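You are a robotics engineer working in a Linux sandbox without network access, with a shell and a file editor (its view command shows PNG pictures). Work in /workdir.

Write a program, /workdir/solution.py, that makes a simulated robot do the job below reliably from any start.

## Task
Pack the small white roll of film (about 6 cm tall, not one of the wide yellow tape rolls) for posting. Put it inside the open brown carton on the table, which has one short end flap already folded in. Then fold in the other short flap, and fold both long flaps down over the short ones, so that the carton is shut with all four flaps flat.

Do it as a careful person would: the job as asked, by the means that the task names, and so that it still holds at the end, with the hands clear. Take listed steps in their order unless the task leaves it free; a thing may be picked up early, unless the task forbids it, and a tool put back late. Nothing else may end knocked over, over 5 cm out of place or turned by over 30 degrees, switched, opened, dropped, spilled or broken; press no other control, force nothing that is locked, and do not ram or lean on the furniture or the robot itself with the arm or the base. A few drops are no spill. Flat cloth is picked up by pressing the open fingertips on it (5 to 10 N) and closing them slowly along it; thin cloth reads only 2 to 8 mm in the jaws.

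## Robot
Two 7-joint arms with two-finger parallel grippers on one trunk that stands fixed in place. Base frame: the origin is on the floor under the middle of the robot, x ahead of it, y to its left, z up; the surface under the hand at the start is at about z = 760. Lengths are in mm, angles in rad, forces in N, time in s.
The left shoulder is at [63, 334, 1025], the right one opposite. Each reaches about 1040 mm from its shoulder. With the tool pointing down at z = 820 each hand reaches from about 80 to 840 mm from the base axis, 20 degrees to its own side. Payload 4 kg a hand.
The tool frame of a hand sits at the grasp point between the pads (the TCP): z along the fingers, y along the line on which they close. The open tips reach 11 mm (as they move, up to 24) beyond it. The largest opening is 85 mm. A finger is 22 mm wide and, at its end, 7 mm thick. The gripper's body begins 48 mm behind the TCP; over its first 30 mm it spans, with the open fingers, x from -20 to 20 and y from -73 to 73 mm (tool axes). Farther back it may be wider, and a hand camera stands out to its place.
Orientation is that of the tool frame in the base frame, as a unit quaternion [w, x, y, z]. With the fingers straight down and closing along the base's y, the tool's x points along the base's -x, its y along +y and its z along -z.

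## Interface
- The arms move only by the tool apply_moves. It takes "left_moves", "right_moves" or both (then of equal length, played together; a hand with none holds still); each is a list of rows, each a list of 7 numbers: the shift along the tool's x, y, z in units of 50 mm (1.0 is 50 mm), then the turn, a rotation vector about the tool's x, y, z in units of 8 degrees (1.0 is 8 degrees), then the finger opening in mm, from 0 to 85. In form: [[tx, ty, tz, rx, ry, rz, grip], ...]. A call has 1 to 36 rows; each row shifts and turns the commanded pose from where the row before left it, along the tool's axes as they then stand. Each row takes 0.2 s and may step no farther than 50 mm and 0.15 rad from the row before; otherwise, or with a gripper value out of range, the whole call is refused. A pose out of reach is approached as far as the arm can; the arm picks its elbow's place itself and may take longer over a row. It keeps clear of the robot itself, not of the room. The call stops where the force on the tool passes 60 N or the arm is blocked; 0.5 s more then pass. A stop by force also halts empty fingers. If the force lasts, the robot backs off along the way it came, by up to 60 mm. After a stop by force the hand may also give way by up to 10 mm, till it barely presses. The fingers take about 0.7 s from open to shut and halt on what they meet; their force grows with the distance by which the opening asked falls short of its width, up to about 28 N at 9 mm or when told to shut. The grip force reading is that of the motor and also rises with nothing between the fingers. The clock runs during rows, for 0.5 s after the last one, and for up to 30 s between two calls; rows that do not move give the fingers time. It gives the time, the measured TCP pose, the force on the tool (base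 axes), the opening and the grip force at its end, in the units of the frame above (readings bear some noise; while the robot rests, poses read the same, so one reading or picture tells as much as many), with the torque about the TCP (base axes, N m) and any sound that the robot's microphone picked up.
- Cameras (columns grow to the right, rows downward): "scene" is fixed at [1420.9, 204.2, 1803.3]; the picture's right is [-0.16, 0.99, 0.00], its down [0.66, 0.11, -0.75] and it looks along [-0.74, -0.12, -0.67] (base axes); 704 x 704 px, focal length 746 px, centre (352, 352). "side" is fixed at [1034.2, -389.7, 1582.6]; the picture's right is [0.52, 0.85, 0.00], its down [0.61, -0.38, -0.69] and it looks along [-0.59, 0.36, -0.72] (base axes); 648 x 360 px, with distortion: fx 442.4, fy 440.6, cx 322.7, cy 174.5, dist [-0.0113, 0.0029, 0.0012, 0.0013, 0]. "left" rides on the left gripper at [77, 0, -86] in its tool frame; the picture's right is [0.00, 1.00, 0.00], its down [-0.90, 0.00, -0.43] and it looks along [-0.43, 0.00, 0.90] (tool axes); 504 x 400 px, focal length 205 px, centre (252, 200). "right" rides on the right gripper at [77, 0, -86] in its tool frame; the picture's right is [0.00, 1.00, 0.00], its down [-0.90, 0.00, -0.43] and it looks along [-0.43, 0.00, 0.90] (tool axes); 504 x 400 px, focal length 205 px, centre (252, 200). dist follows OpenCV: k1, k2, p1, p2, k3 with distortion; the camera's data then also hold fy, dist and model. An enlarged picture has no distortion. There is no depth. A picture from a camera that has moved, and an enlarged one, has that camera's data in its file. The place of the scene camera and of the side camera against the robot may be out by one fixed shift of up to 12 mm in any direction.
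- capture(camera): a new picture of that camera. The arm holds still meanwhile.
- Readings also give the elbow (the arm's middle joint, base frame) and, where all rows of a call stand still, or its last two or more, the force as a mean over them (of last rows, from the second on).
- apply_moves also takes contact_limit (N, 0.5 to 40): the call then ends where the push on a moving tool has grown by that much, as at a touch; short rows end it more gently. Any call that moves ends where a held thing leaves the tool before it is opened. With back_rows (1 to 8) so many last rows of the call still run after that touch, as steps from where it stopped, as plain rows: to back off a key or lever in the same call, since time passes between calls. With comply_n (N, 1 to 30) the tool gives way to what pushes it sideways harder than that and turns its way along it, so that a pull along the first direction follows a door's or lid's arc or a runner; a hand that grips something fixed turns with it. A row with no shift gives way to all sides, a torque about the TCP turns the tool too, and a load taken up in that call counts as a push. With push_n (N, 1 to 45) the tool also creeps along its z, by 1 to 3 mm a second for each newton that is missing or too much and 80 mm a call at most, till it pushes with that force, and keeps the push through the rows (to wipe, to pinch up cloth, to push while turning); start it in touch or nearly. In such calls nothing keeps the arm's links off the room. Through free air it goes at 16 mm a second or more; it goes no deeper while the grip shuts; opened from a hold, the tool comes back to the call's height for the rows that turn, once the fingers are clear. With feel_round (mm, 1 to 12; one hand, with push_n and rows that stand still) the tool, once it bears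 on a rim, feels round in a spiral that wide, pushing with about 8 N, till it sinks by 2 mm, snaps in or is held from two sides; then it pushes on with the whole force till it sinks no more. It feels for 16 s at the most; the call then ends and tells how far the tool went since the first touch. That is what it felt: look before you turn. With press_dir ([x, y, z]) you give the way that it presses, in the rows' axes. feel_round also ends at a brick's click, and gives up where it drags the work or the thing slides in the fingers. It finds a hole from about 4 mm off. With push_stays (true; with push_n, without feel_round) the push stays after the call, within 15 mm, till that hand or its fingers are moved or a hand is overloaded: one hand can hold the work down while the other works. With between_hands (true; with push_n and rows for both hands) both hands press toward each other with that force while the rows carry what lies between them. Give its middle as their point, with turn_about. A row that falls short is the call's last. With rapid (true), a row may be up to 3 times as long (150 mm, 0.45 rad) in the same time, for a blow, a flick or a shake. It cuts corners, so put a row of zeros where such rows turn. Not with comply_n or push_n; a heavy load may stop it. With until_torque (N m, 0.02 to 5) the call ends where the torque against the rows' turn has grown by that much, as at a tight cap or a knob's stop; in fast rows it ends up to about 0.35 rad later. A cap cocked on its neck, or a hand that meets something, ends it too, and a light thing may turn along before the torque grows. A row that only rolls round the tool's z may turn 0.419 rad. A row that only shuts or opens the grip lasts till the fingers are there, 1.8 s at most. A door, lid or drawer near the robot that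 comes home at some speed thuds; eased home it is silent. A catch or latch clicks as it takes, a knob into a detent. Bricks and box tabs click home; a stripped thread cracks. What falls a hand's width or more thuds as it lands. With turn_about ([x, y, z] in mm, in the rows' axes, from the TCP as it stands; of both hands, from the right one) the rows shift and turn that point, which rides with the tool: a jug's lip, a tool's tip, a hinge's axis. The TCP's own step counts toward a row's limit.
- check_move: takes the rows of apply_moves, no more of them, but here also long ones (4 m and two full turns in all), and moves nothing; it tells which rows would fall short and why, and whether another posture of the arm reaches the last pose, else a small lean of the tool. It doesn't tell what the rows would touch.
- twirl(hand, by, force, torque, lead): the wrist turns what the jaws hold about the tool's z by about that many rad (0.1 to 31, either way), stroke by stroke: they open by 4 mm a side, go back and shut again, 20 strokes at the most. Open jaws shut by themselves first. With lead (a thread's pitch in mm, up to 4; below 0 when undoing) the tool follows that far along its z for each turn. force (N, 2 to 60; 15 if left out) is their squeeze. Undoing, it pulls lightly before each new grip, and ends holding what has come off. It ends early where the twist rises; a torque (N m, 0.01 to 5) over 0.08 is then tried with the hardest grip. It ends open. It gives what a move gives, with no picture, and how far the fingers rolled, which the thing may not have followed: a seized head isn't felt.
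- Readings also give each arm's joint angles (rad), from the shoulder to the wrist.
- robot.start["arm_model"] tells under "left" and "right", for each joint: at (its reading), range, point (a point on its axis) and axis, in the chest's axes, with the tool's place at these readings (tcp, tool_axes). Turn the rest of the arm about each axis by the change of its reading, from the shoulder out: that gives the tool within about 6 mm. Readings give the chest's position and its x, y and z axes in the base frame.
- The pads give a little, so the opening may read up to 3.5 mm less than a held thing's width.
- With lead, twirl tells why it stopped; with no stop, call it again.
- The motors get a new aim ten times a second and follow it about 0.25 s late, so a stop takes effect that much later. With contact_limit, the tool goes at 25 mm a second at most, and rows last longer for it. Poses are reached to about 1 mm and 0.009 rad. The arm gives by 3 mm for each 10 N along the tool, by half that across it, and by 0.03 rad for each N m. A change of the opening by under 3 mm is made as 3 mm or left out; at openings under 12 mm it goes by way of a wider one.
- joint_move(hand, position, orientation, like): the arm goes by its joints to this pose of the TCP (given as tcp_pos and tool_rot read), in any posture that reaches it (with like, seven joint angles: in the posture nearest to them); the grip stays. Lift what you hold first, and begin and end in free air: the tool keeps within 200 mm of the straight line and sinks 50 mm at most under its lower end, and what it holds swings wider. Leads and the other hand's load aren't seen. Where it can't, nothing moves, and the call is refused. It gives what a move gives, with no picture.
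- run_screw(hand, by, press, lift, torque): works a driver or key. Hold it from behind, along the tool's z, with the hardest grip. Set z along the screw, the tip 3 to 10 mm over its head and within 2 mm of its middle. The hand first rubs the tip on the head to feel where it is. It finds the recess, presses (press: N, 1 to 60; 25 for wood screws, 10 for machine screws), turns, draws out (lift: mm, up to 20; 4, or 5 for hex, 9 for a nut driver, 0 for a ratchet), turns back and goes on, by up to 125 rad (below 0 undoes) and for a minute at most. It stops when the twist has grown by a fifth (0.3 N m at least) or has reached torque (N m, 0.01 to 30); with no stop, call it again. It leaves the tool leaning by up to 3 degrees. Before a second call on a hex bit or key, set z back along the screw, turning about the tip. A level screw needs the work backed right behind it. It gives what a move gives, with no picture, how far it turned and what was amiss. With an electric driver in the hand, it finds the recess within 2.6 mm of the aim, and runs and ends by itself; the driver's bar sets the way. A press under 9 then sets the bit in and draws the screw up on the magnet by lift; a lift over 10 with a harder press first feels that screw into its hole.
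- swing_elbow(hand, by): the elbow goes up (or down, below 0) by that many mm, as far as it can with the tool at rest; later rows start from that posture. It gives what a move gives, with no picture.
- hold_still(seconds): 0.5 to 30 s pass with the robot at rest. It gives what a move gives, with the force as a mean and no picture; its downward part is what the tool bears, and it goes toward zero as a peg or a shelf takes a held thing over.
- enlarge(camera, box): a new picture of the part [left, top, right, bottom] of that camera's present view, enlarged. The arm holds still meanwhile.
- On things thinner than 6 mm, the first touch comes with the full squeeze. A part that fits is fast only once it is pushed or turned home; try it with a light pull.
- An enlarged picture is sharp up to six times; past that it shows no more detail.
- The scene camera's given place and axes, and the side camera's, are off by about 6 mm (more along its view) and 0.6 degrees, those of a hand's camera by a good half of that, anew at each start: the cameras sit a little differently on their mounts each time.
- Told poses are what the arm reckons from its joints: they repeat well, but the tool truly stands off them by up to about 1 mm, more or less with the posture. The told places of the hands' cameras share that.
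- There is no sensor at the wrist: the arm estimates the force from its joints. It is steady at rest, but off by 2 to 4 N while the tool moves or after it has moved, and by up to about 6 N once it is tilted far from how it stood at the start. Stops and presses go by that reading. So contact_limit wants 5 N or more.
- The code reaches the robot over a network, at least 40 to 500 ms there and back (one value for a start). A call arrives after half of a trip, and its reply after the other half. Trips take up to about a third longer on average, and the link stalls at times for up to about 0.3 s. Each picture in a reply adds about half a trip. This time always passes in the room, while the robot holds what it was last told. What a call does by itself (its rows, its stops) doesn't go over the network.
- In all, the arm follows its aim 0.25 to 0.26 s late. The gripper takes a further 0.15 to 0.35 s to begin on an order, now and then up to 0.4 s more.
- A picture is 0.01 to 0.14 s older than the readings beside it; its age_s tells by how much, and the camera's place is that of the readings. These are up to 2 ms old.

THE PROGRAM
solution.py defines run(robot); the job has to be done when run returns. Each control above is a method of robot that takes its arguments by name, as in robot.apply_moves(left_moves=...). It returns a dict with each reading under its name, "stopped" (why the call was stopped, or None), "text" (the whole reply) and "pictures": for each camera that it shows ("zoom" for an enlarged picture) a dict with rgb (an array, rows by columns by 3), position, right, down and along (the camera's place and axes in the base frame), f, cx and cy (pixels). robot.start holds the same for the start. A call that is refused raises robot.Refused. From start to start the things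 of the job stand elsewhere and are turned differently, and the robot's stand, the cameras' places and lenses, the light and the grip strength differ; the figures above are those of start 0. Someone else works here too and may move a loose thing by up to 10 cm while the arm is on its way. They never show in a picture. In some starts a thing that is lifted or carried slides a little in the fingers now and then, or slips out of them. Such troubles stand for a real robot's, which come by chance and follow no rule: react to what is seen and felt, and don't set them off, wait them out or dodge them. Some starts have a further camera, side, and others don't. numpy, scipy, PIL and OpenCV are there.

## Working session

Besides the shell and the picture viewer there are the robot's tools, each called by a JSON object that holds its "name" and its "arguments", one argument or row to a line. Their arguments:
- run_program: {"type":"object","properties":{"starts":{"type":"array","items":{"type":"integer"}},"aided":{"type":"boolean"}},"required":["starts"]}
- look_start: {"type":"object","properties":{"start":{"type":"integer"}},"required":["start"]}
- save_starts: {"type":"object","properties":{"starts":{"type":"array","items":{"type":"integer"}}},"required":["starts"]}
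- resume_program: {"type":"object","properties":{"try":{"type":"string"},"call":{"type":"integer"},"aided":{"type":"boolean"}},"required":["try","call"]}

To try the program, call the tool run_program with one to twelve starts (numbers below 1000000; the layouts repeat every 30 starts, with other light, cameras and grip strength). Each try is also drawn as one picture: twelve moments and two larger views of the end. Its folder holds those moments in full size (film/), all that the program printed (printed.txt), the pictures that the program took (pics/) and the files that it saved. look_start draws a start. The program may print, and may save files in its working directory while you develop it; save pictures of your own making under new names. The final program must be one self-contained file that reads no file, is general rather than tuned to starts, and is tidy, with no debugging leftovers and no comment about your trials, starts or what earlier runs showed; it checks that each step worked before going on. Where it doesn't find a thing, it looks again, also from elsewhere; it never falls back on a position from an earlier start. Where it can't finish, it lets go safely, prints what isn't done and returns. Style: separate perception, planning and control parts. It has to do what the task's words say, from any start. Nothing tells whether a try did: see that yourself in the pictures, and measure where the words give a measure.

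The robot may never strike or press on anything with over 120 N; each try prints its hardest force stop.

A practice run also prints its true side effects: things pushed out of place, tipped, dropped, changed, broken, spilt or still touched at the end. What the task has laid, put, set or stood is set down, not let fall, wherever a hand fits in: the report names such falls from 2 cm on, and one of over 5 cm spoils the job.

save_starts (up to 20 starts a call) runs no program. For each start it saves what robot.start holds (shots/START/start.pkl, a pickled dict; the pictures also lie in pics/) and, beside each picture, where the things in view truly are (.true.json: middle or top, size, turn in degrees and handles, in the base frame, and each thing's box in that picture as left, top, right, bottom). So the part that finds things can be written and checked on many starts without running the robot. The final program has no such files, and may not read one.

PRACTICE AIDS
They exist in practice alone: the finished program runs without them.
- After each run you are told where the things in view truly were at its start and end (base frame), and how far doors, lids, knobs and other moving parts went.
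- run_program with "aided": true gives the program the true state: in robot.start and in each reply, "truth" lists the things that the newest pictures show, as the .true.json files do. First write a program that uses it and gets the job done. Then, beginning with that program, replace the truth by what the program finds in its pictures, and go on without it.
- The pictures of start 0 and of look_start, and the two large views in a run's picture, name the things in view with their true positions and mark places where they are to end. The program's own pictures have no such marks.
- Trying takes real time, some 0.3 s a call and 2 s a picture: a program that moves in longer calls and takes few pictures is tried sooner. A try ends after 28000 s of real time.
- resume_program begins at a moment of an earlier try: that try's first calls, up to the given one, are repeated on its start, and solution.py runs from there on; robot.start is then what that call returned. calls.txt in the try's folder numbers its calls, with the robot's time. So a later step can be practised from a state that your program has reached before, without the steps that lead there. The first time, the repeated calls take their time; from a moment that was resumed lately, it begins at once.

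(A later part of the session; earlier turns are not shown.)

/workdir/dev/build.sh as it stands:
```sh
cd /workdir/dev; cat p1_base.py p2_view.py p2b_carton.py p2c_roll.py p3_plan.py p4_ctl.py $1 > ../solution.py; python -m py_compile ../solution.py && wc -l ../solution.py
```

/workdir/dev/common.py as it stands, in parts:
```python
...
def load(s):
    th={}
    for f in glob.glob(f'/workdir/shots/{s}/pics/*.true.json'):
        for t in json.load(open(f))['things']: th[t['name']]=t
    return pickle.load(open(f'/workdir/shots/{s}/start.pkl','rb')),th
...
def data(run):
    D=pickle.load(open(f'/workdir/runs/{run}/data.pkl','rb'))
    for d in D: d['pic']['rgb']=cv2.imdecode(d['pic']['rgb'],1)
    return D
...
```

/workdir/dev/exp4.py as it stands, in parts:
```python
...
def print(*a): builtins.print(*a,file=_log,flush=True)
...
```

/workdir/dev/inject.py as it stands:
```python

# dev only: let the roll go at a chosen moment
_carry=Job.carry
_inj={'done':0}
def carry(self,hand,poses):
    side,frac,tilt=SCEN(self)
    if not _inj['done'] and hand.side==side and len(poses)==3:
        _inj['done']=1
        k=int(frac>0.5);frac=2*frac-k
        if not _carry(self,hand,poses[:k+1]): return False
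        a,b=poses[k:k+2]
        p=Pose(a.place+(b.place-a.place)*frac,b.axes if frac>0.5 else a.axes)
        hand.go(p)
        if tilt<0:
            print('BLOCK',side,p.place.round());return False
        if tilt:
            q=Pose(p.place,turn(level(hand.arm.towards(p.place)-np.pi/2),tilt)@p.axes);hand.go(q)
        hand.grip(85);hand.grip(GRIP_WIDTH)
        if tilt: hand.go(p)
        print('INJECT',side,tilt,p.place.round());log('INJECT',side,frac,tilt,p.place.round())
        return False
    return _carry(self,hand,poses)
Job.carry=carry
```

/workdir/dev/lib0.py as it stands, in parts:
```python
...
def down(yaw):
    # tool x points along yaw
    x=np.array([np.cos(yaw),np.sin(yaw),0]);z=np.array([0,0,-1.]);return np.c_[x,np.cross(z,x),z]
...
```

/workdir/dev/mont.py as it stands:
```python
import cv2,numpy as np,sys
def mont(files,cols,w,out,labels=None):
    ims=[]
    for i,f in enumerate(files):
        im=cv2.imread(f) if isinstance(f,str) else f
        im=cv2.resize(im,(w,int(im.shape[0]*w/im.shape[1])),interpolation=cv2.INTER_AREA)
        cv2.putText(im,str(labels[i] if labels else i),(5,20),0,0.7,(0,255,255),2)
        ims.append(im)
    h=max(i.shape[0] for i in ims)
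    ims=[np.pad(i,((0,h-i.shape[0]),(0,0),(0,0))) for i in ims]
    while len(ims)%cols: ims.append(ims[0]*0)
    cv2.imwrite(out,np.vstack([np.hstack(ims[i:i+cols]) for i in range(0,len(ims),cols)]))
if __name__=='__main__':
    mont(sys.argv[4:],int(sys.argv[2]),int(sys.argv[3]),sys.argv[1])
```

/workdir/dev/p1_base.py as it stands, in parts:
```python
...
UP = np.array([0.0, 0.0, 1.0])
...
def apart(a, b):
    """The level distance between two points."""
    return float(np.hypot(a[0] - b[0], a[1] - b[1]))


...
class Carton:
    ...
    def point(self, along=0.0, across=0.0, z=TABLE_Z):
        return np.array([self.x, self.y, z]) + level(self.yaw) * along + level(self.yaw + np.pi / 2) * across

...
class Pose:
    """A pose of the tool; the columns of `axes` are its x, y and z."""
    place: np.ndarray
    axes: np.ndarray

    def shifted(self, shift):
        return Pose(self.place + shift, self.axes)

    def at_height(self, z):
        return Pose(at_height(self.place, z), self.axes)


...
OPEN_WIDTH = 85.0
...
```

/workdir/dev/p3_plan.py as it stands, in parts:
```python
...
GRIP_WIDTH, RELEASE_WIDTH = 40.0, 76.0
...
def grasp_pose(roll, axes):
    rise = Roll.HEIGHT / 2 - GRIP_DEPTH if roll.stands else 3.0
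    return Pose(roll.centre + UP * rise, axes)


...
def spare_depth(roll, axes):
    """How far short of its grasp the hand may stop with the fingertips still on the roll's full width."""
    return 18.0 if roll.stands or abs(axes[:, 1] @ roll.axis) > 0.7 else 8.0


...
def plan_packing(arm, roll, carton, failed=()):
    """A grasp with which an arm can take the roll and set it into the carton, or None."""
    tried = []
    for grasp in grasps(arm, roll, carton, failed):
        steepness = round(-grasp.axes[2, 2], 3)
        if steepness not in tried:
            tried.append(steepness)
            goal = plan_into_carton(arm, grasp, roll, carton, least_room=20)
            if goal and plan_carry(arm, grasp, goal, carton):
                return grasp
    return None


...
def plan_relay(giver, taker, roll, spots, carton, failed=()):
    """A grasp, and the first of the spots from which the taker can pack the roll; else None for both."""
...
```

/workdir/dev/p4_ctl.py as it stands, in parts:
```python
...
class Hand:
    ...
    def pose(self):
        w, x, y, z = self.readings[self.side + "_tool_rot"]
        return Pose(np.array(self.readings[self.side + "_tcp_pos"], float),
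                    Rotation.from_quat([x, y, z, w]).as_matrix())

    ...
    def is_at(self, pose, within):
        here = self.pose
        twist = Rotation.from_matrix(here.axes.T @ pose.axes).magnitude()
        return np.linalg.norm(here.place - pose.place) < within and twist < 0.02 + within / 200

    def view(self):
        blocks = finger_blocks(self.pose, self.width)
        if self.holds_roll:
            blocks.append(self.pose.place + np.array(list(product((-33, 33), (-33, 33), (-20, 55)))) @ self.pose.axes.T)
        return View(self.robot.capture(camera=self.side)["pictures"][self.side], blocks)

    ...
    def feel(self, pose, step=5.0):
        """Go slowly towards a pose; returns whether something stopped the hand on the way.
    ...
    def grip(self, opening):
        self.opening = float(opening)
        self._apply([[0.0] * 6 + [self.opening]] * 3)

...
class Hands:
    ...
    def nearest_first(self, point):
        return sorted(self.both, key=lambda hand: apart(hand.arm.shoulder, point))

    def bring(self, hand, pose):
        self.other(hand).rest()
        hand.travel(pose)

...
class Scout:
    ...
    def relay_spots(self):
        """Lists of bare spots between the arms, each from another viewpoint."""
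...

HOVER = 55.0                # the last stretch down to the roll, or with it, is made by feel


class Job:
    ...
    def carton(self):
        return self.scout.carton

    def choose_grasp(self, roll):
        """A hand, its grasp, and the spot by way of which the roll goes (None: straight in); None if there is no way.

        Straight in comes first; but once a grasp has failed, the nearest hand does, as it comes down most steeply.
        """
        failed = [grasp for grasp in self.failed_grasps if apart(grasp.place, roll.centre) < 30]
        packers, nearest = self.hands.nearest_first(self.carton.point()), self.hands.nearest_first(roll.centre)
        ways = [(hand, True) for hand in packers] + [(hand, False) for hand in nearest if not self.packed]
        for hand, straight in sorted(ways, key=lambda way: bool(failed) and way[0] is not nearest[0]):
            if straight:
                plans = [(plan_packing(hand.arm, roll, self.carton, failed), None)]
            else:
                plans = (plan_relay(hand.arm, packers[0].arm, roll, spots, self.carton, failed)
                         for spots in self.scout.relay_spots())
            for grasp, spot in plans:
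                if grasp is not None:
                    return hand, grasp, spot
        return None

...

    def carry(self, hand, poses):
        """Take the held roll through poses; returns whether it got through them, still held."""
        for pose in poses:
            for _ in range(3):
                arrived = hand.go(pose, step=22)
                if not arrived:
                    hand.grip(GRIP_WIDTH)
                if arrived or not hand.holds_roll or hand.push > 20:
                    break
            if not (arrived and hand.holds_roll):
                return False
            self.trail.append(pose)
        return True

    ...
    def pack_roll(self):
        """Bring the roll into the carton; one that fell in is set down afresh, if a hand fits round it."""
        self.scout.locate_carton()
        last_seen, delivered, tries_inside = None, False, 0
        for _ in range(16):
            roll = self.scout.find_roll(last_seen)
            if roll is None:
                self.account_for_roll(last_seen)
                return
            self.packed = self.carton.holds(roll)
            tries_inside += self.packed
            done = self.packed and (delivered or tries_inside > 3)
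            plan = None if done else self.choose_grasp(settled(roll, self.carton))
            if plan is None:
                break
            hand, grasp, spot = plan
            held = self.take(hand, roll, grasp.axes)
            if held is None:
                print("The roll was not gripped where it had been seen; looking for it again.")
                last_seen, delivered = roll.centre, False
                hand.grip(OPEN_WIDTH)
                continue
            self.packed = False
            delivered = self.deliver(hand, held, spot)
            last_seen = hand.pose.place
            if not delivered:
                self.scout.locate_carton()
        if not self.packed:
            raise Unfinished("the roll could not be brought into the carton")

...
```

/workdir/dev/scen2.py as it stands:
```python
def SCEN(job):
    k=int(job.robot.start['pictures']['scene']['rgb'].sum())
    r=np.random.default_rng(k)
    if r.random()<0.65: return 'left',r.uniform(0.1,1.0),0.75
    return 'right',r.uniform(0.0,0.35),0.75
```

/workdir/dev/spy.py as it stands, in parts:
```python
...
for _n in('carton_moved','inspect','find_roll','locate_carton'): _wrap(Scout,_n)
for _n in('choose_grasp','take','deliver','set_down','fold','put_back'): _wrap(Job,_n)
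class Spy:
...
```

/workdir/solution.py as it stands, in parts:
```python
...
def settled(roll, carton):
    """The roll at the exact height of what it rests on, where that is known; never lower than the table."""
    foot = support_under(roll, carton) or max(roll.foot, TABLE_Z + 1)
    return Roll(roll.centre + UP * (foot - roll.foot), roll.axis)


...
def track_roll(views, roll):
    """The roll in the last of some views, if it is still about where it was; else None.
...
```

```bash
cd /workdir; sed 's/^      /  /; s/apply //' runs/025_start2/log.txt | sed -n '44,125p' | cut -c1-190
```

```text
take -> Roll[780. 316. 792.]S (0.6s)
  30 90.1 left [779.8, 315.4, 916.6] w 57.9 32.5 F [-0.1, 2.8, -2.2] ([778.0, 315.0, 902.0], 0)  
  31 91.7 left [780.7, 245.7, 915.8] w 57.9 32.7 F [0.5, 3.3, -1.7] ([779.0, 246.0, 901.0], 0)  
  32 94.0 left [779.7, 246.5, 917.5] w 57.9 32.8 F [-2.9, 5.2, -3.8] ([788.0, 245.0, 905.0], 43)  
  33 95.9 left [779.9, 246.3, 917.3] w 85.1 0.1 F [-2.8, 5.1, -2.5] ([754.0, 250.0, 789.0], 90)  ['heard: thud']
  34 98.2 left [779.9, 246.3, 917.3] w 39.7 0.0 F [-2.9, 5.1, -2.5] ([754.0, 250.0, 789.0], 90)  
  35 100.6 left [780.1, 246.4, 915.3] w 39.7 0.0 F [0.6, 2.0, -2.2] ([754.0, 250.0, 789.0], 90)  
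INJECT left 0.2778775469903978 0.75 [780. 246. 917.]
deliver -> False (0.0s)
  36 102.6 left [779.8, 246.8, 1081.4] w 39.7 0.1 F [0.0, 1.9, -2.9] ([754.0, 250.0, 789.0], 90)  
  37 joint 106.2 left [283.6, 611.9, 1180.0] w 39.7 0.0 F [-0.5, 1.9, 0.4] ([754.0, 250.0, 789.0], 90)  
  38 pic scene 15 ([754.0, 250.0, 789.0], 90, -102.0)
  39 pic side 16 ([754.0, 250.0, 789.0], 90, -102.0)
  40 joint 110.7 right [473.5, -259.7, 1148.4] w 85.1 0.1 F [-1.6, -1.8, -1.7] ([754.0, 250.0, 789.0], 90)  
  41 pic right 17 ([754.0, 250.0, 789.0], 90, -102.0)
measure_carton -> Carton(523,-251,139,[-90.   6.   5.   5.]) (1.5s)
locate_carton -> None (1.7s)
  42 joint 116.6 right [283.3, -611.7, 1180.2] w 85.1 0.1 F [0.1, -1.1, -0.6] ([754.0, 250.0, 789.0], 90)  
  43 joint 121.0 left [730.0, 253.0, 1079.9] w 39.7 0.0 F [0.2, 1.2, -2.1] ([754.0, 250.0, 789.0], 90)  
  44 123.2 left [730.9, 251.2, 1005.0] w 39.7 0.0 F [-1.1, 3.1, -0.9] ([754.0, 250.0, 789.0], 90)  
  45 125.5 left [730.4, 250.7, 1005.9] w 85.1 0.0 F [-0.3, 1.6, -1.8] ([754.0, 250.0, 789.0], 90)  
  46 pic left 18 ([754.0, 250.0, 789.0], 90, -102.0)
search_roll -> [[0.73, Roll[755.9 251.  788.7]L168], [0.46, Roll[756.3 255.  826.7]L170], [0.32, Roll[782.4 352.9 788.7]L0], [0.31, Roll[810.1 319.9 863.7]L0]] (1.6s)
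  47 129.8 left [585.4, 376.5, 1006.1] w 85.1 0.1 F [0.5, 2.4, -1.8] ([754.0, 250.0, 789.0], 90)  
  48 pic left 19 ([754.0, 250.0, 789.0], 90, -102.0)
search_roll -> [[0.55, Roll[754.  252.6 788.7]L170], [0.51, Roll[733.6 271.2 826.7]L169], [0.32, Roll[768.1 249.5 788.7]L167], [0.25, Roll[639.1 162.2 863.7]L172]] (1.1s)
best_of_pair -> [0.63, Roll[755.8 251.  784.8]L170] (1.0s)
inspect -> [0.63, Roll[755.8 251.  784.8]L170] (3.7s)
find_roll -> Roll[755.8 251.  784.8]L170 (3.7s)
choose_grasp -> [left, Pose[756. 251. 793.]lean35, None] (0.6s)
  49 134.5 left [585.5, 376.7, 1079.8] w 85.1 0.1 F [-0.4, 3.3, -1.0] ([754.0, 250.0, 789.0], 90)  
  50 joint 137.2 left [755.0, 251.8, 1079.7] w 85.1 0.0 F [0.1, 2.0, -3.2] ([754.0, 250.0, 789.0], 90)  
  51 139.6 left [756.8, 249.5, 962.8] w 85.1 0.0 F [-1.3, 3.0, -0.7] ([754.0, 250.0, 789.0], 90)  
  52 141.0 left [756.8, 249.5, 962.9] w 85.1 0.1 F [-1.3, 3.0, -0.8] ([754.0, 250.0, 789.0], 90)  
  53 pic left 20 ([754.0, 250.0, 789.0], 90, -102.0)
track_roll -> Roll[756.3 249.8 786.7]L167 (0.1s)
  54 143.3 left [757.1, 250.7, 857.9] w 85.1 0.0 F [-1.2, 4.2, -1.8] ([754.0, 250.0, 789.0], 90)  
  55 pic left 21 ([754.0, 250.0, 789.0], 90, -102.0)
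track_roll -> Roll[756.6 249.4 785.5]L168 (0.2s)
  56 145.1 left [756.1, 248.4, 848.4] w 85.1 0.1 F [-0.6, 4.2, -2.0] ([754.0, 250.0, 789.0], 90)  
  57 148.3 left [756.2, 249.6, 791.7] w 85.1 0.0 F [-2.4, 2.8, -2.0] ([754.0, 250.0, 789.0], 90)  
  58 150.3 left [756.3, 250.0, 792.1] w 57.0 32.7 F [-1.9, 2.9, -1.9] ([754.0, 250.0, 789.0], 90)  
take -> Roll[756.6 249.4 789.7]L168 (0.4s)
  59 154.1 left [757.2, 249.0, 1057.2] w 57.0 32.4 F [-1.2, 2.5, -4.3] ([755.0, 249.0, 1054.0], 90)  
  60 158.5 left [755.0, -118.7, 1057.4] w 57.0 32.6 F [-0.4, 2.9, -3.8] ([753.0, -118.0, 1054.0], 90)  
  61 162.5 left [583.2, -301.8, 1057.4] w 57.0 32.2 F [-0.2, 1.1, -3.2] ([581.0, -301.0, 1054.0], 90)  
  62 pic left 22 ([581.0, -301.0, 1054.0], 90, -130.0)
carton_moved -> False (0.1s)
  63 166.0 left [584.9, -303.8, 851.6] w 57.0 32.7 F [-0.3, 3.4, -3.5] ([582.0, -303.0, 848.0], 90)  
  64 171.3 left [585.0, -304.6, 797.9] w 57.0 32.9 F [-2.1, 3.2, -1.2] ([583.0, -303.0, 795.0], 90) stopped in row 22 (left hand): the force on the tool changed by as muc 
  65 173.2 left [584.5, -304.2, 797.6] w 57.0 33.0 F [-2.0, 3.3, -1.3] ([582.0, -303.0, 795.0], 90) stopped in row 6 (left hand): the force on the tool changed by as much 
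  66 175.4 left [584.6, -304.3, 797.6] w 57.0 32.8 F [-2.1, 3.3, -0.6] ([583.0, -303.0, 795.0], 90)  
  67 177.2 left [584.8, -304.5, 797.1] w 76.2 0.1 F [-1.7, 3.8, -1.6] ([581.0, -305.0, 795.0], 90)  
  68 179.1 left [584.6, -305.0, 867.2] w 76.2 0.0 F [-1.4, 0.9, -1.4] ([581.0, -305.0, 795.0], 90)  
set_down -> True (0.0s)
deliver -> True (0.5s)
  69 182.2 left [585.0, -304.3, 1080.5] w 76.2 0.0 F [-0.2, 3.3, -2.5] ([581.0, -305.0, 795.0], 90)  
  70 joint 188.0 left [284.0, 611.9, 1180.8] w 76.2 0.1 F [0.3, 1.8, -1.8] ([581.0, -305.0, 795.0], 90)  
  71 joint 191.1 right [534.3, -307.2, 1080.2] w 85.1 0.0 F [-1.3, 0.6, -0.1] ([581.0, -305.0, 795.0], 90)  
  72 192.6 right [533.8, -307.1, 1005.9] w 85.1 0.1 F [-0.4, -2.1, -1.6] ([581.0, -305.0, 795.0], 90)  
  73 pic right 23 ([581.0, -305.0, 795.0], 90, -130.0)
search_roll -> [[0.60, Roll[ 578.4 -306.7  826.7]L141], [0.50, Roll[ 574.  -317.6  788.7]L141], [0.19, Roll[ 691.3 -429.3  863.7]L49], [0.19, Roll[ 723.1 -452.5  788.7]L49]] (0.5s)
  74 195.7 right [407.6, -189.1, 1006.1] w 85.1 0.1 F [-0.3, -2.1, -0.6] ([581.0, -305.0, 795.0], 90)  
  75 pic right 24 ([581.0, -305.0, 795.0], 90, -130.0)
search_roll -> [[0.55, Roll[ 586.  -307.8  788.7]L141], [0.24, Roll[ 566.8 -290.   826.7]L140], [0.22, Roll[ 588.5 -306.8  791. ]S]] (0.3s)
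best_of_pair -> [0.69, Roll[ 583.  -305.4  795.6]L140] (0.6s)
inspect -> [0.69, Roll[ 583.  -305.4  795.6]L140] (1.6s)
find_roll -> Roll[ 583.  -305.4  795.6]L140 (1.6s)
  76 198.7 right [408.5, -188.6, 1080.5] w 85.1 0.0 F [1.1, -0.4, -0.8] ([581.0, -305.0, 795.0], 90)  
  77 joint 203.0 right [283.8, -612.1, 1179.6] w 85.1 0.0 F [-0.8, -1.3, -1.9] ([581.0, -305.0, 795.0], 90)  
  78 pic scene 25 ([581.0, -305.0, 795.0], 90, -130.0)
  79 pic side 26 ([581.0, -305.0, 795.0], 90, -130.0)
  80 joint 207.8 right [473.6, -259.3, 1148.0] w 85.1 0.0 F [-1.7, -2.8, -0.6] ([581.0, -305.0, 795.0], 90)  
  81 pic right 27 ([581.0, -305.0, 795.0], 90, -130.0)
measure_carton -> Carton(522,-251,139,[-90.   6.   5.   5.]) (2.3s)
locate_carton -> None (2.4s)
plan_fold -> [Pose[ 691. -400.  958.]lean8, Pose[ 653. -367.  958.]lean8, Pose[ 642. -357.  959.]lean8, Pose[ 631. -348.  958.]lean8] (0.0s)
  82 213.2 right [473.7, -259.7, 1148.1] w 0.0 26.7 F [-1.6, -2.9, -0.2] ([581.0, -305.0, 795.0], 90)  
  83 joint 216.4 right [691.0, -400.0, 1079.7] w 0.0 27.2 F [0.2, -2.0, -0.2] ([581.0, -305.0, 795.0], 90)  
  84 pic right 28 ([581.0, -305.0, 795.0], 90, -130.0)
carton_moved -> False (0.1s)
  85 222.9 right [690.3, -399.5, 958.1] w 0.0 26.6 F [-0.5, -1.0, -0.9] ([581.0, -305.0, 795.0], 90)  
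```

View /workdir/runs/025_start2/film.png

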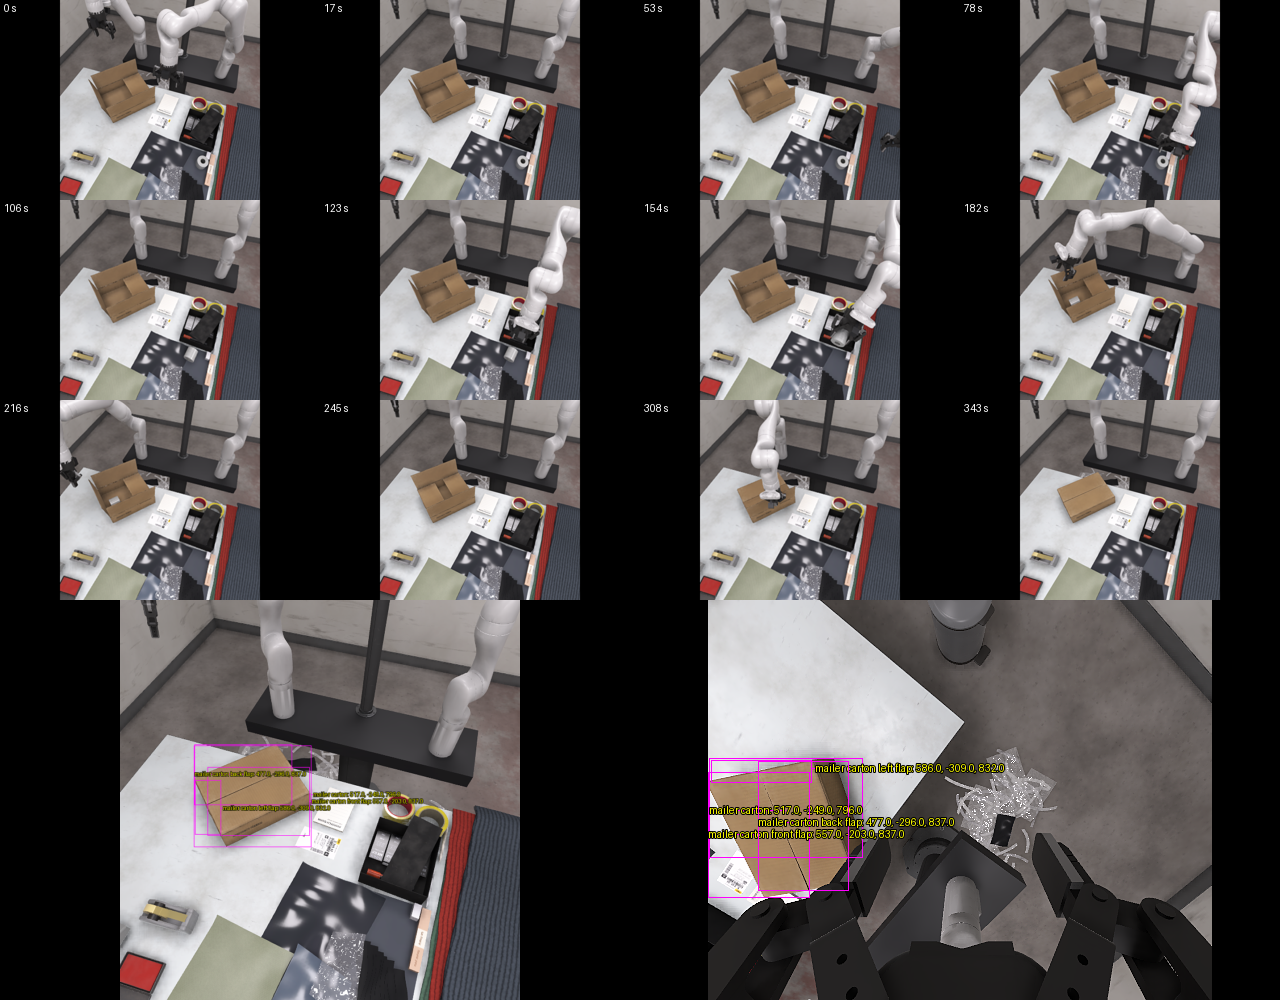

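```bash
cd /workdir; python - <<'EOF'
import pickle
d=pickle.load(open('runs/025_start2/data.pkl','rb'))
last=None
for e in d:
    for k,t in e['truth'].items():
        if 'divider' in k and k in e['fresh']:
            cur=(t['centre'],t.get('yaw'),t.get('tilt'))
            print(e['n'],e['cam'],e['tag'],k,cur)
EOF
```

```text
0 scene start black divider board ([572.0, 297.0, 835.0], -112.0, 0)
0 right start black divider board ([572.0, 297.0, 835.0], -112.0, 0)
0 left start black divider board ([572.0, 297.0, 835.0], -112.0, 0)
0 side start black divider board ([572.0, 297.0, 835.0], -112.0, 0)
12 left inspect black divider board ([572.0, 297.0, 835.0], -112.0, 0)
14 left inspect black divider board ([572.0, 297.0, 835.0], -112.0, 0)
18 right choose_grasp black divider board ([572.0, 297.0, 835.0], -112.0, 0)
23 left take black divider board ([572.0, 297.0, 835.0], -112.0, 0)
46 left inspect black divider board ([572.0, 297.0, 835.0], -112.0, 0)
48 left inspect black divider board ([572.0, 297.0, 835.0], -112.0, 0)
53 left take black divider board ([572.0, 297.0, 835.0], -112.0, 0)
55 left take black divider board ([572.0, 297.0, 835.0], -112.0, 0)
```

```bash
cd /workdir; python - <<'EOF'
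import pickle,cv2,numpy as np
d=pickle.load(open('runs/025_start2/data.pkl','rb'))
ims=[]
for e in d:
    if e['cam']=='scene' and e['n'] in (3,4,38,78):
        im=cv2.imdecode(e['pic']['rgb'],1)[:,:,::-1]
        print(e['n'],im.shape)
        ims.append(cv2.resize(im[320:600,380:640],None,fx=2,fy=2,interpolation=cv2.INTER_CUBIC))
im=np.hstack(ims); im=(255*(im/255.)**0.6).astype(np.uint8)
cv2.imwrite('dev/a.png',im)
EOF
```

```text
3 (704, 704, 3)
38 (704, 704, 3)
78 (704, 704, 3)
```

View /workdir/dev/a.png

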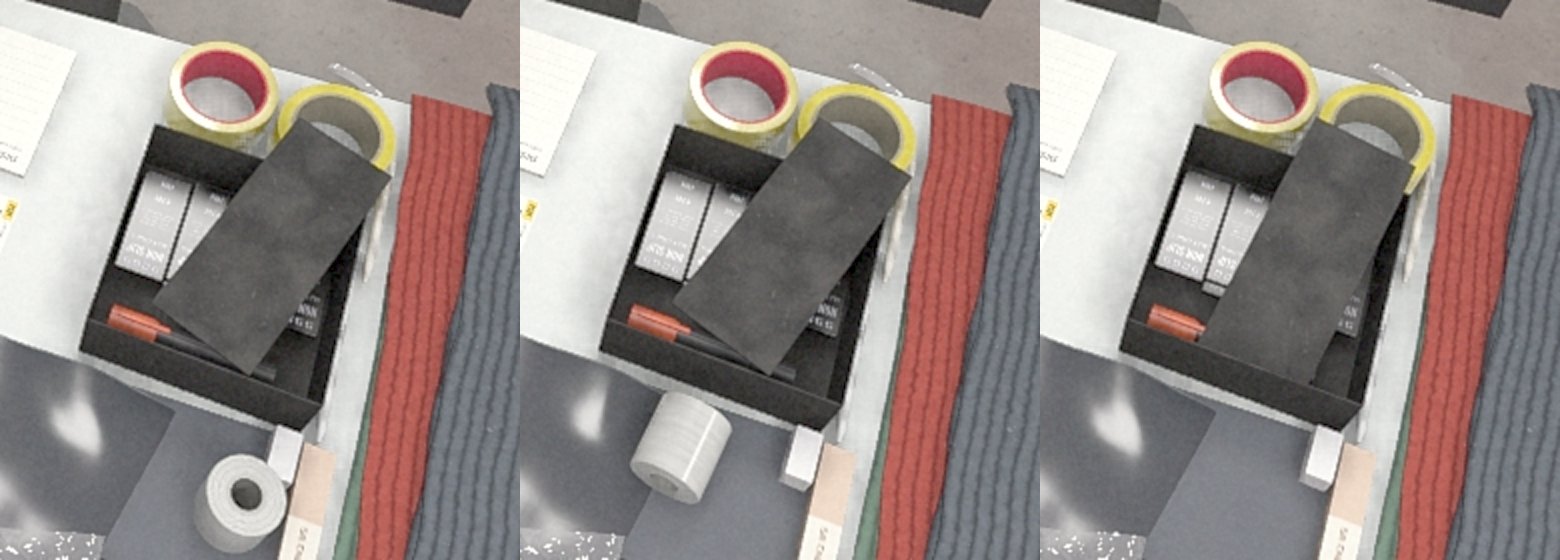

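```bash
cd /workdir/dev; cat t22.py; cat common.py | head -50; for d in ../runs/0{17,18,19,24,25}_*/log.txt; do [ -f $d ] && echo "$d $(grep -m1 choose_grasp $d)"; done | cut -c1-140
```

```text
from t17 import *
exec(src('p4_ctl'),G)
from multiprocessing import Pool
def work(run):
    D=data(run);th=D[0]['truth'];s=int(run.split('start')[1])
    st=pickle.load(open(f'/workdir/shots/{s%30}/start.pkl','rb'));_,th=load(s%30)
    if 'white film roll' not in th or 'mailer carton' not in th: return f'{run} no truth'
    arms={h:ArmModel(st['arm_model'][h],st['chest position']) for h in HANDS}
    C=true_carton(th,G);T=true_roll(th,G);t=time.process_time()
    for h in('right','left'):
        g=plan_packing(arms[h],T,C)
        if g:
            return f"{s%30} direct {h} "+' '.join(str(p.place.round()) for p in plan_carry(arms[h],g,plan_into_carton(arms[h],g,T,C,10),C))
    d=[d for d in D if d['tag']=='choose_grasp']
    if not d: return f'{run} no relay view'
    spots=bare_spots(mkview(d[0],G,85),np.array([600,-40,TABLE_Z]),C)
    g,spot=plan_relay(arms['left'],arms['right'],T,spots,C)
    if g is None: return f'{run} NONE'
    w=plan_carry(arms['left'],g,plan_onto_table(arms['left'],g,T,spot,C,15),C)
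    T2=Roll(spot+UP*32,UP);g2=plan_packing(arms['right'],T2,C);w2=plan_carry(arms['right'],g2,plan_into_carton(arms['right'],g2,T2,C,10),C)
    return f"{s%30} "+' '.join(str(p.place.round()) for p in w+w2[1:])+f' {time.process_time()-t:.1f}s'
if __name__=='__main__':
    runs={}
    for f in sorted(glob.glob('/workdir/runs/0[012]*/data.pkl')):
        r=os.path.basename(os.path.dirname(f))
        if r>='009' and not r.startswith('022') and os.path.getsize(f)>1000: runs[int(r.split('start')[1])%30]=r
    with Pool(2) as p: print('\n'.join(p.map(work,[runs[k] for k in sorted(runs)])))
import pickle,json,glob,time,sys,os
sys.path.insert(0,'/workdir/dev')
from mont import mont
def load(s):
    th={}
    for f in glob.glob(f'/workdir/shots/{s}/pics/*.true.json'):
        for t in json.load(open(f))['things']: th[t['name']]=t
    return pickle.load(open(f'/workdir/shots/{s}/start.pkl','rb')),th
def src(*n): return ''.join(open(f'/workdir/dev/{x}.py').read() for x in n)
import cv2,numpy as np
def data(run):
    D=pickle.load(open(f'/workdir/runs/{run}/data.pkl','rb'))
    for d in D: d['pic']['rgb']=cv2.imdecode(d['pic']['rgb'],1)
    return D
def true_carton(th,G):
    c=th['mailer carton'];ang={}
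    for n,k,d in((G['SHUT_END'],'right',-90),(G['OPEN_END'],'left',7),(G['SIDE_A'],'back',4),(G['SIDE_B'],'front',6)):
        t=th.get(f'mailer carton {k} flap');ang[n]=np.radians(t['now'] if t else d)
    return G['Carton'](*c['centre'][:2],np.radians(c['yaw']),ang)
def true_roll(th,G):
    t=th['white film roll']
    return G['Roll'](np.array(t['centre']),G['UP'] if t['tilt']<30 or t['tilt']>150 else G['level'](np.radians(t['yaw']+90)))
RUNS=sorted(os.path.basename(os.path.dirname(f)) for f in glob.glob('/workdir/runs/00[678]*/data.pkl') if os.path.getsize(f)>1000)
def mkview(d,G,opening=None):
    p=d['pic']
    if d['cam'] not in('left','right'): return G['View'](p)
    A=np.column_stack([p['right'],p['down'],p['along']]);T=np.column_stack([[0,1,0],[-.9026,0,-.4305],[-.4305,0,.9026]])
    ax=A@T.T;pose=G['Pose'](np.array(p['position'])-ax@[77,0,-86],ax)
    o=opening if opening is not None else d['width'] if d.get('width') is not None else {'over':57,'held':57,'lost0':50,'side A':0,'open end':0,'side B':0,'released':76,'released2':76}.get(d['tag'],85)
    bl=G['finger_blocks'](pose,o)
    if 48<o<70: bl.append(pose.place+np.array(list(G['product']((-33,33),(-33,33),(-20,55))))@ax.T)
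    v=G['View'](p,bl);v.pose=pose
    return v
../runs/024_start1/log.txt choose_grasp -> [left, Pose[780. 319. 807.]lean16, [475.  30. 760.]] (0.5s)
../runs/024_start12/log.txt choose_grasp -> [left, Pose[844. 241. 807.]lean24, [ 640. -150.  760.]] (0.6s)
../runs/024_start24/log.txt choose_grasp -> [left, Pose[879. 260. 807.]lean32, [575. -20. 760.]] (0.5s)
../runs/024_start36/log.txt choose_grasp -> [left, Pose[829. 216. 807.]lean24, [520. -70. 760.]] (0.8s)
../runs/024_start50/log.txt choose_grasp -> [left, Pose[782. 218. 807.]lean16, [480. -65. 760.]] (0.9s)
../runs/024_start55/log.txt choose_grasp -> [left, Pose[778. 320. 807.]lean16, [475.  25. 760.]] (0.6s)
../runs/024_start7/log.txt choose_grasp -> [left, Pose[879. 216. 807.]lean32, [575. -65. 760.]] (0.6s)
../runs/024_start96/log.txt choose_grasp -> [left, Pose[826. 213. 807.]lean24, [520. -65. 760.]] (0.7s)
../runs/025_start14/log.txt choose_grasp -> [left, Pose[833. 266. 807.]lean24, [ 645. -150.  760.]] (0.5s)
../runs/025_start2/log.txt choose_grasp -> [left, Pose[780. 317. 807.]lean24, [700. -60. 760.]] (1.6s)
../runs/025_start21/log.txt choose_grasp -> [left, Pose[828. 309. 807.]lean24, [ 640. -110.  760.]] (0.5s)
../runs/025_start27/log.txt choose_grasp -> [left, Pose[847. 242. 807.]lean32, [ 660. -150.  760.]] (0.7s)
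../runs/025_start33/log.txt choose_grasp -> [left, Pose[779. 420. 807.]lean16, [600. -40. 760.]] (0.6s)
../runs/025_start54/log.txt choose_grasp -> [left, Pose[881. 265. 807.]lean32, [570. -25. 760.]] (0.6s)
../runs/025_start55/log.txt choose_grasp -> [left, Pose[778. 319. 807.]lean16, [475.  25. 760.]] (0.7s)
../runs/025_start9/log.txt choose_grasp -> [left, Pose[781. 316. 807.]lean16, [475.  25. 760.]] (0.8s)
../runs/025_start95/log.txt choose_grasp -> [left, Pose[831. 264. 807.]lean24, [510. -20. 760.]] (0.6s)
../runs/025_start96/log.txt choose_grasp -> [left, Pose[826. 214. 807.]lean24, [520. -65. 760.]] (0.8s)
```

```bash
cd /workdir/dev; cp p4_ctl.py p4_ctl.v2; python - <<'EOF'
import re
s=open('p4_ctl.py').read()
a=s.index('    def choose_grasp(self, roll):'); b=s.index('    def carry(self, hand, poses):')
new='''    def choose_grasp(self, roll, in_the_open):
        """A hand, its grasp, and the spot by way of which the roll goes (None: straight in); None if there is no way.

        Straight in comes first, unless the hand would lean low over things that may stand near the roll.
        Once a grasp has failed, the nearest hand comes first, as it comes down most steeply.
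        """
        failed = [grasp for grasp in self.failed_grasps if apart(grasp.place, roll.centre) < 30]
        packers, nearest = self.hands.nearest_first(self.carton.point()), self.hands.nearest_first(roll.centre)
        ways = [(hand, True) for hand in packers] + [(hand, False) for hand in nearest if not self.packed]
        last_resort = None
        for hand, straight in sorted(ways, key=lambda way: bool(failed) and way[0] is not nearest[0]):
            if straight:
                plans = [(plan_packing(hand.arm, roll, self.carton, failed), None)]
            else:
                plans = (plan_relay(hand.arm, packers[0].arm, roll, spots, self.carton, failed)
                         for spots in self.scout.relay_spots())
            for grasp, spot in plans:
                if grasp is None:
                    continue
                if in_the_open or not straight or grasp.lean < LOW_LEAN:
                    return hand, grasp, spot
                last_resort = last_resort or (hand, grasp, spot)
        return last_resort

    def grasp_on(self, roll, axes, gap=0.0):
        return grasp_pose(settled(roll, self.carton), axes).shifted(UP * gap)

    def close_in(self, hand, roll, axes):
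        """Lower the open hand round the roll, or till it touches something; returns the roll as last seen.

        Losing sight of it ends the approach with None, unless it was lost and found again in this very place.
        Between the fingers only a standing roll can be made out, since a lying one mirrors the dark hand.
        """
        shaded = self.lost_at is not None and apart(self.lost_at, roll.centre) < 12
        self.hands.bring(hand, self.grasp_on(roll, axes, 170))
        hand.grip(OPEN_WIDTH)
        views = []
        for gap in (HOVER + 10, HOVER):
            views.append(hand.view())
            roll = track_roll(views, roll) or (roll if shaded else None)
            if roll is None or hand.feel(self.grasp_on(roll, axes, gap)):
                return roll
        hand.feel(self.grasp_on(roll, axes))
        now = track_roll([hand.view()], roll) if roll.stands and not shaded else roll
        return roll if now is not None and apart(now.centre, roll.centre) < 9 else None

    def take(self, hand, roll, axes):
        """Grip the roll; returns it as gripped, or None."""
        seen = self.close_in(hand, roll, axes)
        self.lost_at = roll.centre if seen is None else None
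        if seen is None:
            return None
        grasp = self.grasp_on(seen, axes)
        if hand.is_at(grasp, spare_depth(seen, axes)):
            hand.grip(GRIP_WIDTH)
        if not hand.holds_roll:
            self.failed_grasps.append(grasp)
            return None
        self.trail = [hand.pose.shifted(UP * HOVER)]
        return settled(seen, self.carton)

'''
s=s[:a]+new+s[b:]
s=s.replace('''HOVER = 55.0                # the last stretch down to the roll, or with it, is made by feel
''','''HOVER = 55.0                # the hand halts this far over the roll, or with it over the place where it goes
LOW_LEAN = 0.48             # a hand that leans more comes low over what stands behind the roll
''')
s=s.replace("self.choose_grasp(settled(roll, self.carton))","self.choose_grasp(settled(roll, self.carton), in_the_open=delivered)")
open('p4_ctl.py','w').write(s)
s=open('p1_base.py').read()
s=s.replace('''    axes: np.ndarray

    def shifted(self, shift):''','''    axes: np.ndarray

    @property
    def lean(self):
        """How far the fingers are from pointing straight down."""
        return float(np.arccos(np.clip(-self.axes[2, 2], -1, 1)))

    def shifted(self, shift):''')
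open('p1_base.py','w').write(s)
s=open('p3_plan.py').read()
s=s.replace('''        steepness = round(-grasp.axes[2, 2], 3)
        if steepness not in tried:
            tried.append(steepness)
''','''        lean = round(grasp.lean, 2)
        if lean not in tried:
            tried.append(lean)
''')
open('p3_plan.py','w').write(s)
EOF
sh build.sh; awk 'length>120' ../solution.py; time python t22.py
```

```text
1340 ../solution.py
0 direct left [ 678.  415. 1057.] [ 678.  -27. 1057.] [ 421. -248. 1057.]
1 [778. 315. 917.] [778. 125. 917.] [475.  30. 917.] [ 592. -151. 1057.] [ 592. -241. 1057.] 0.5s
2 [778. 315. 917.] [778.  65. 917.] [700. -60. 917.] [ 700. -199. 1057.] [ 540. -269. 1057.] 1.7s
3 [778. 415. 917.] [778. 112. 917.] [600. -40. 917.] [ 614. -272. 1057.] [ 614. -389. 1057.] 1.0s
4 [778. 315. 917.] [778.  45. 917.] [670. -90. 917.] [ 582. -207. 1042.] [ 472. -265. 1042.] 1.8s
5 [828. 265. 917.] [828.  75. 917.] [510. -20. 917.] [ 569. -254. 1057.] [ 569. -371. 1057.] 0.7s
6 [828. 215. 917.] [760.  28. 917.] [520. -65. 917.] [ 598. -279. 1057.] [ 598. -386. 1057.] 1.0s
7 [878. 215. 917.] [811.  28. 917.] [575. -65. 917.] [ 646. -341. 1042.] [ 646. -479. 1042.] 0.7s
8 [828. 315. 917.] [828.  48. 917.] [550. -85. 917.] [ 550. -343. 1057.] [ 543. -472. 1057.] 0.4s
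9 [778. 315. 917.] [778. 122. 917.] [475.  25. 917.] [ 573. -189. 1057.] [ 573. -296. 1057.] 1.0s
10 [828. 215. 917.] [761.  28. 917.] [525. -65. 917.] [ 525. -223. 1042.] [ 506. -302. 1042.] 1.0s
11 [828. 265. 917.] [788.  -8. 917.] [ 650. -145.  917.] [ 650. -418. 1057.] [ 512. -555. 1057.] 1.0s
12 [846. 243. 917.] [800. -19. 917.] [ 640. -150.  917.] [ 609. -337. 1042.] [ 571. -431. 1042.] 0.8s
13 [678. 415. 917.] [678. 128. 917.] [530. -15. 917.] [ 530. -245. 1057.] [ 479. -360. 1057.] 0.7s
14 [828. 265. 917.] [787. -12. 917.] [ 645. -150.  917.] [ 645. -403. 1057.] [ 510. -529. 1057.] 0.6s
15 [778. 215. 917.] [710.  18. 917.] [470. -80. 917.] [ 500. -417. 1057.] [ 500. -585. 1057.] 1.1s
16 [688. 394. 917.] [688. 108. 917.] [550. -35. 917.] [ 550. -201. 1042.] [ 530. -285. 1042.] 0.8s
17 [678. 415. 917.] [678.  98. 917.] [600. -60. 917.] [ 600. -221. 1042.] [ 545. -302. 1042.] 1.0s
18 [778. 215. 917.] [711.  18. 917.] [475. -80. 917.] [ 507. -301. 1057.] [ 507. -412. 1057.] 0.7s
19 [828. 365. 917.] [828. 175. 917.] [515.  80. 917.] [ 515. -154. 1057.] [ 489. -272. 1057.] 0.6s
20 [778. 215. 917.] [778.  28. 917.] [480. -65. 917.] [ 487. -305.  952.] [ 490. -424.  952.] 0.9s
21 [828. 315. 917.] [785.  25. 917.] [ 635. -120.  917.] [ 635. -335. 1057.] [ 515. -443. 1057.] 0.5s
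22 [805. 257. 917.] [731.  76. 917.] [470. -15. 917.] [ 479. -190. 1042.] [ 479. -277. 1042.] 1.0s
23 [828. 315. 917.] [785.  28. 917.] [ 635. -115.  917.] [ 674. -314. 1057.] [ 674. -414. 1057.] 0.5s
24 [878. 265. 917.] [878.  72. 917.] [570. -25. 917.] [ 623. -325. 1057.] [ 623. -474. 1057.] 0.6s
25 [778. 315. 917.] [778. 122. 917.] [475.  25. 917.] [ 627. -144. 1042.] [ 627. -229. 1042.] 0.8s
26 [828. 265. 917.] [828.  72. 917.] [520. -25. 917.] [ 601. -262. 1057.] [ 601. -380. 1057.] 0.9s
27 [848. 246. 917.] [848. -18. 917.] [ 660. -150.  917.] [ 660. -383. 1057.] [ 593. -500. 1057.] 0.8s
28 [778. 315. 917.] [778.  48. 917.] [500. -85. 917.] [ 634. -246. 1057.] [ 634. -327. 1057.] 0.7s
29 [728. 365. 917.] [728. 112. 917.] [535. -15. 917.] [ 546. -174. 1057.] [ 546. -253. 1057.] 1.7s
real	0m19.524s
user	0m36.187s
sys	0m0.772s
```

```bash
cd /workdir/dev; sed -i "s/for _n in('choose_grasp','take',/for _n in('choose_grasp','close_in','take',/" spy.py; sh build.sh "spy.py inject.py scen2.py"
```

```text
1417 ../solution.py
```

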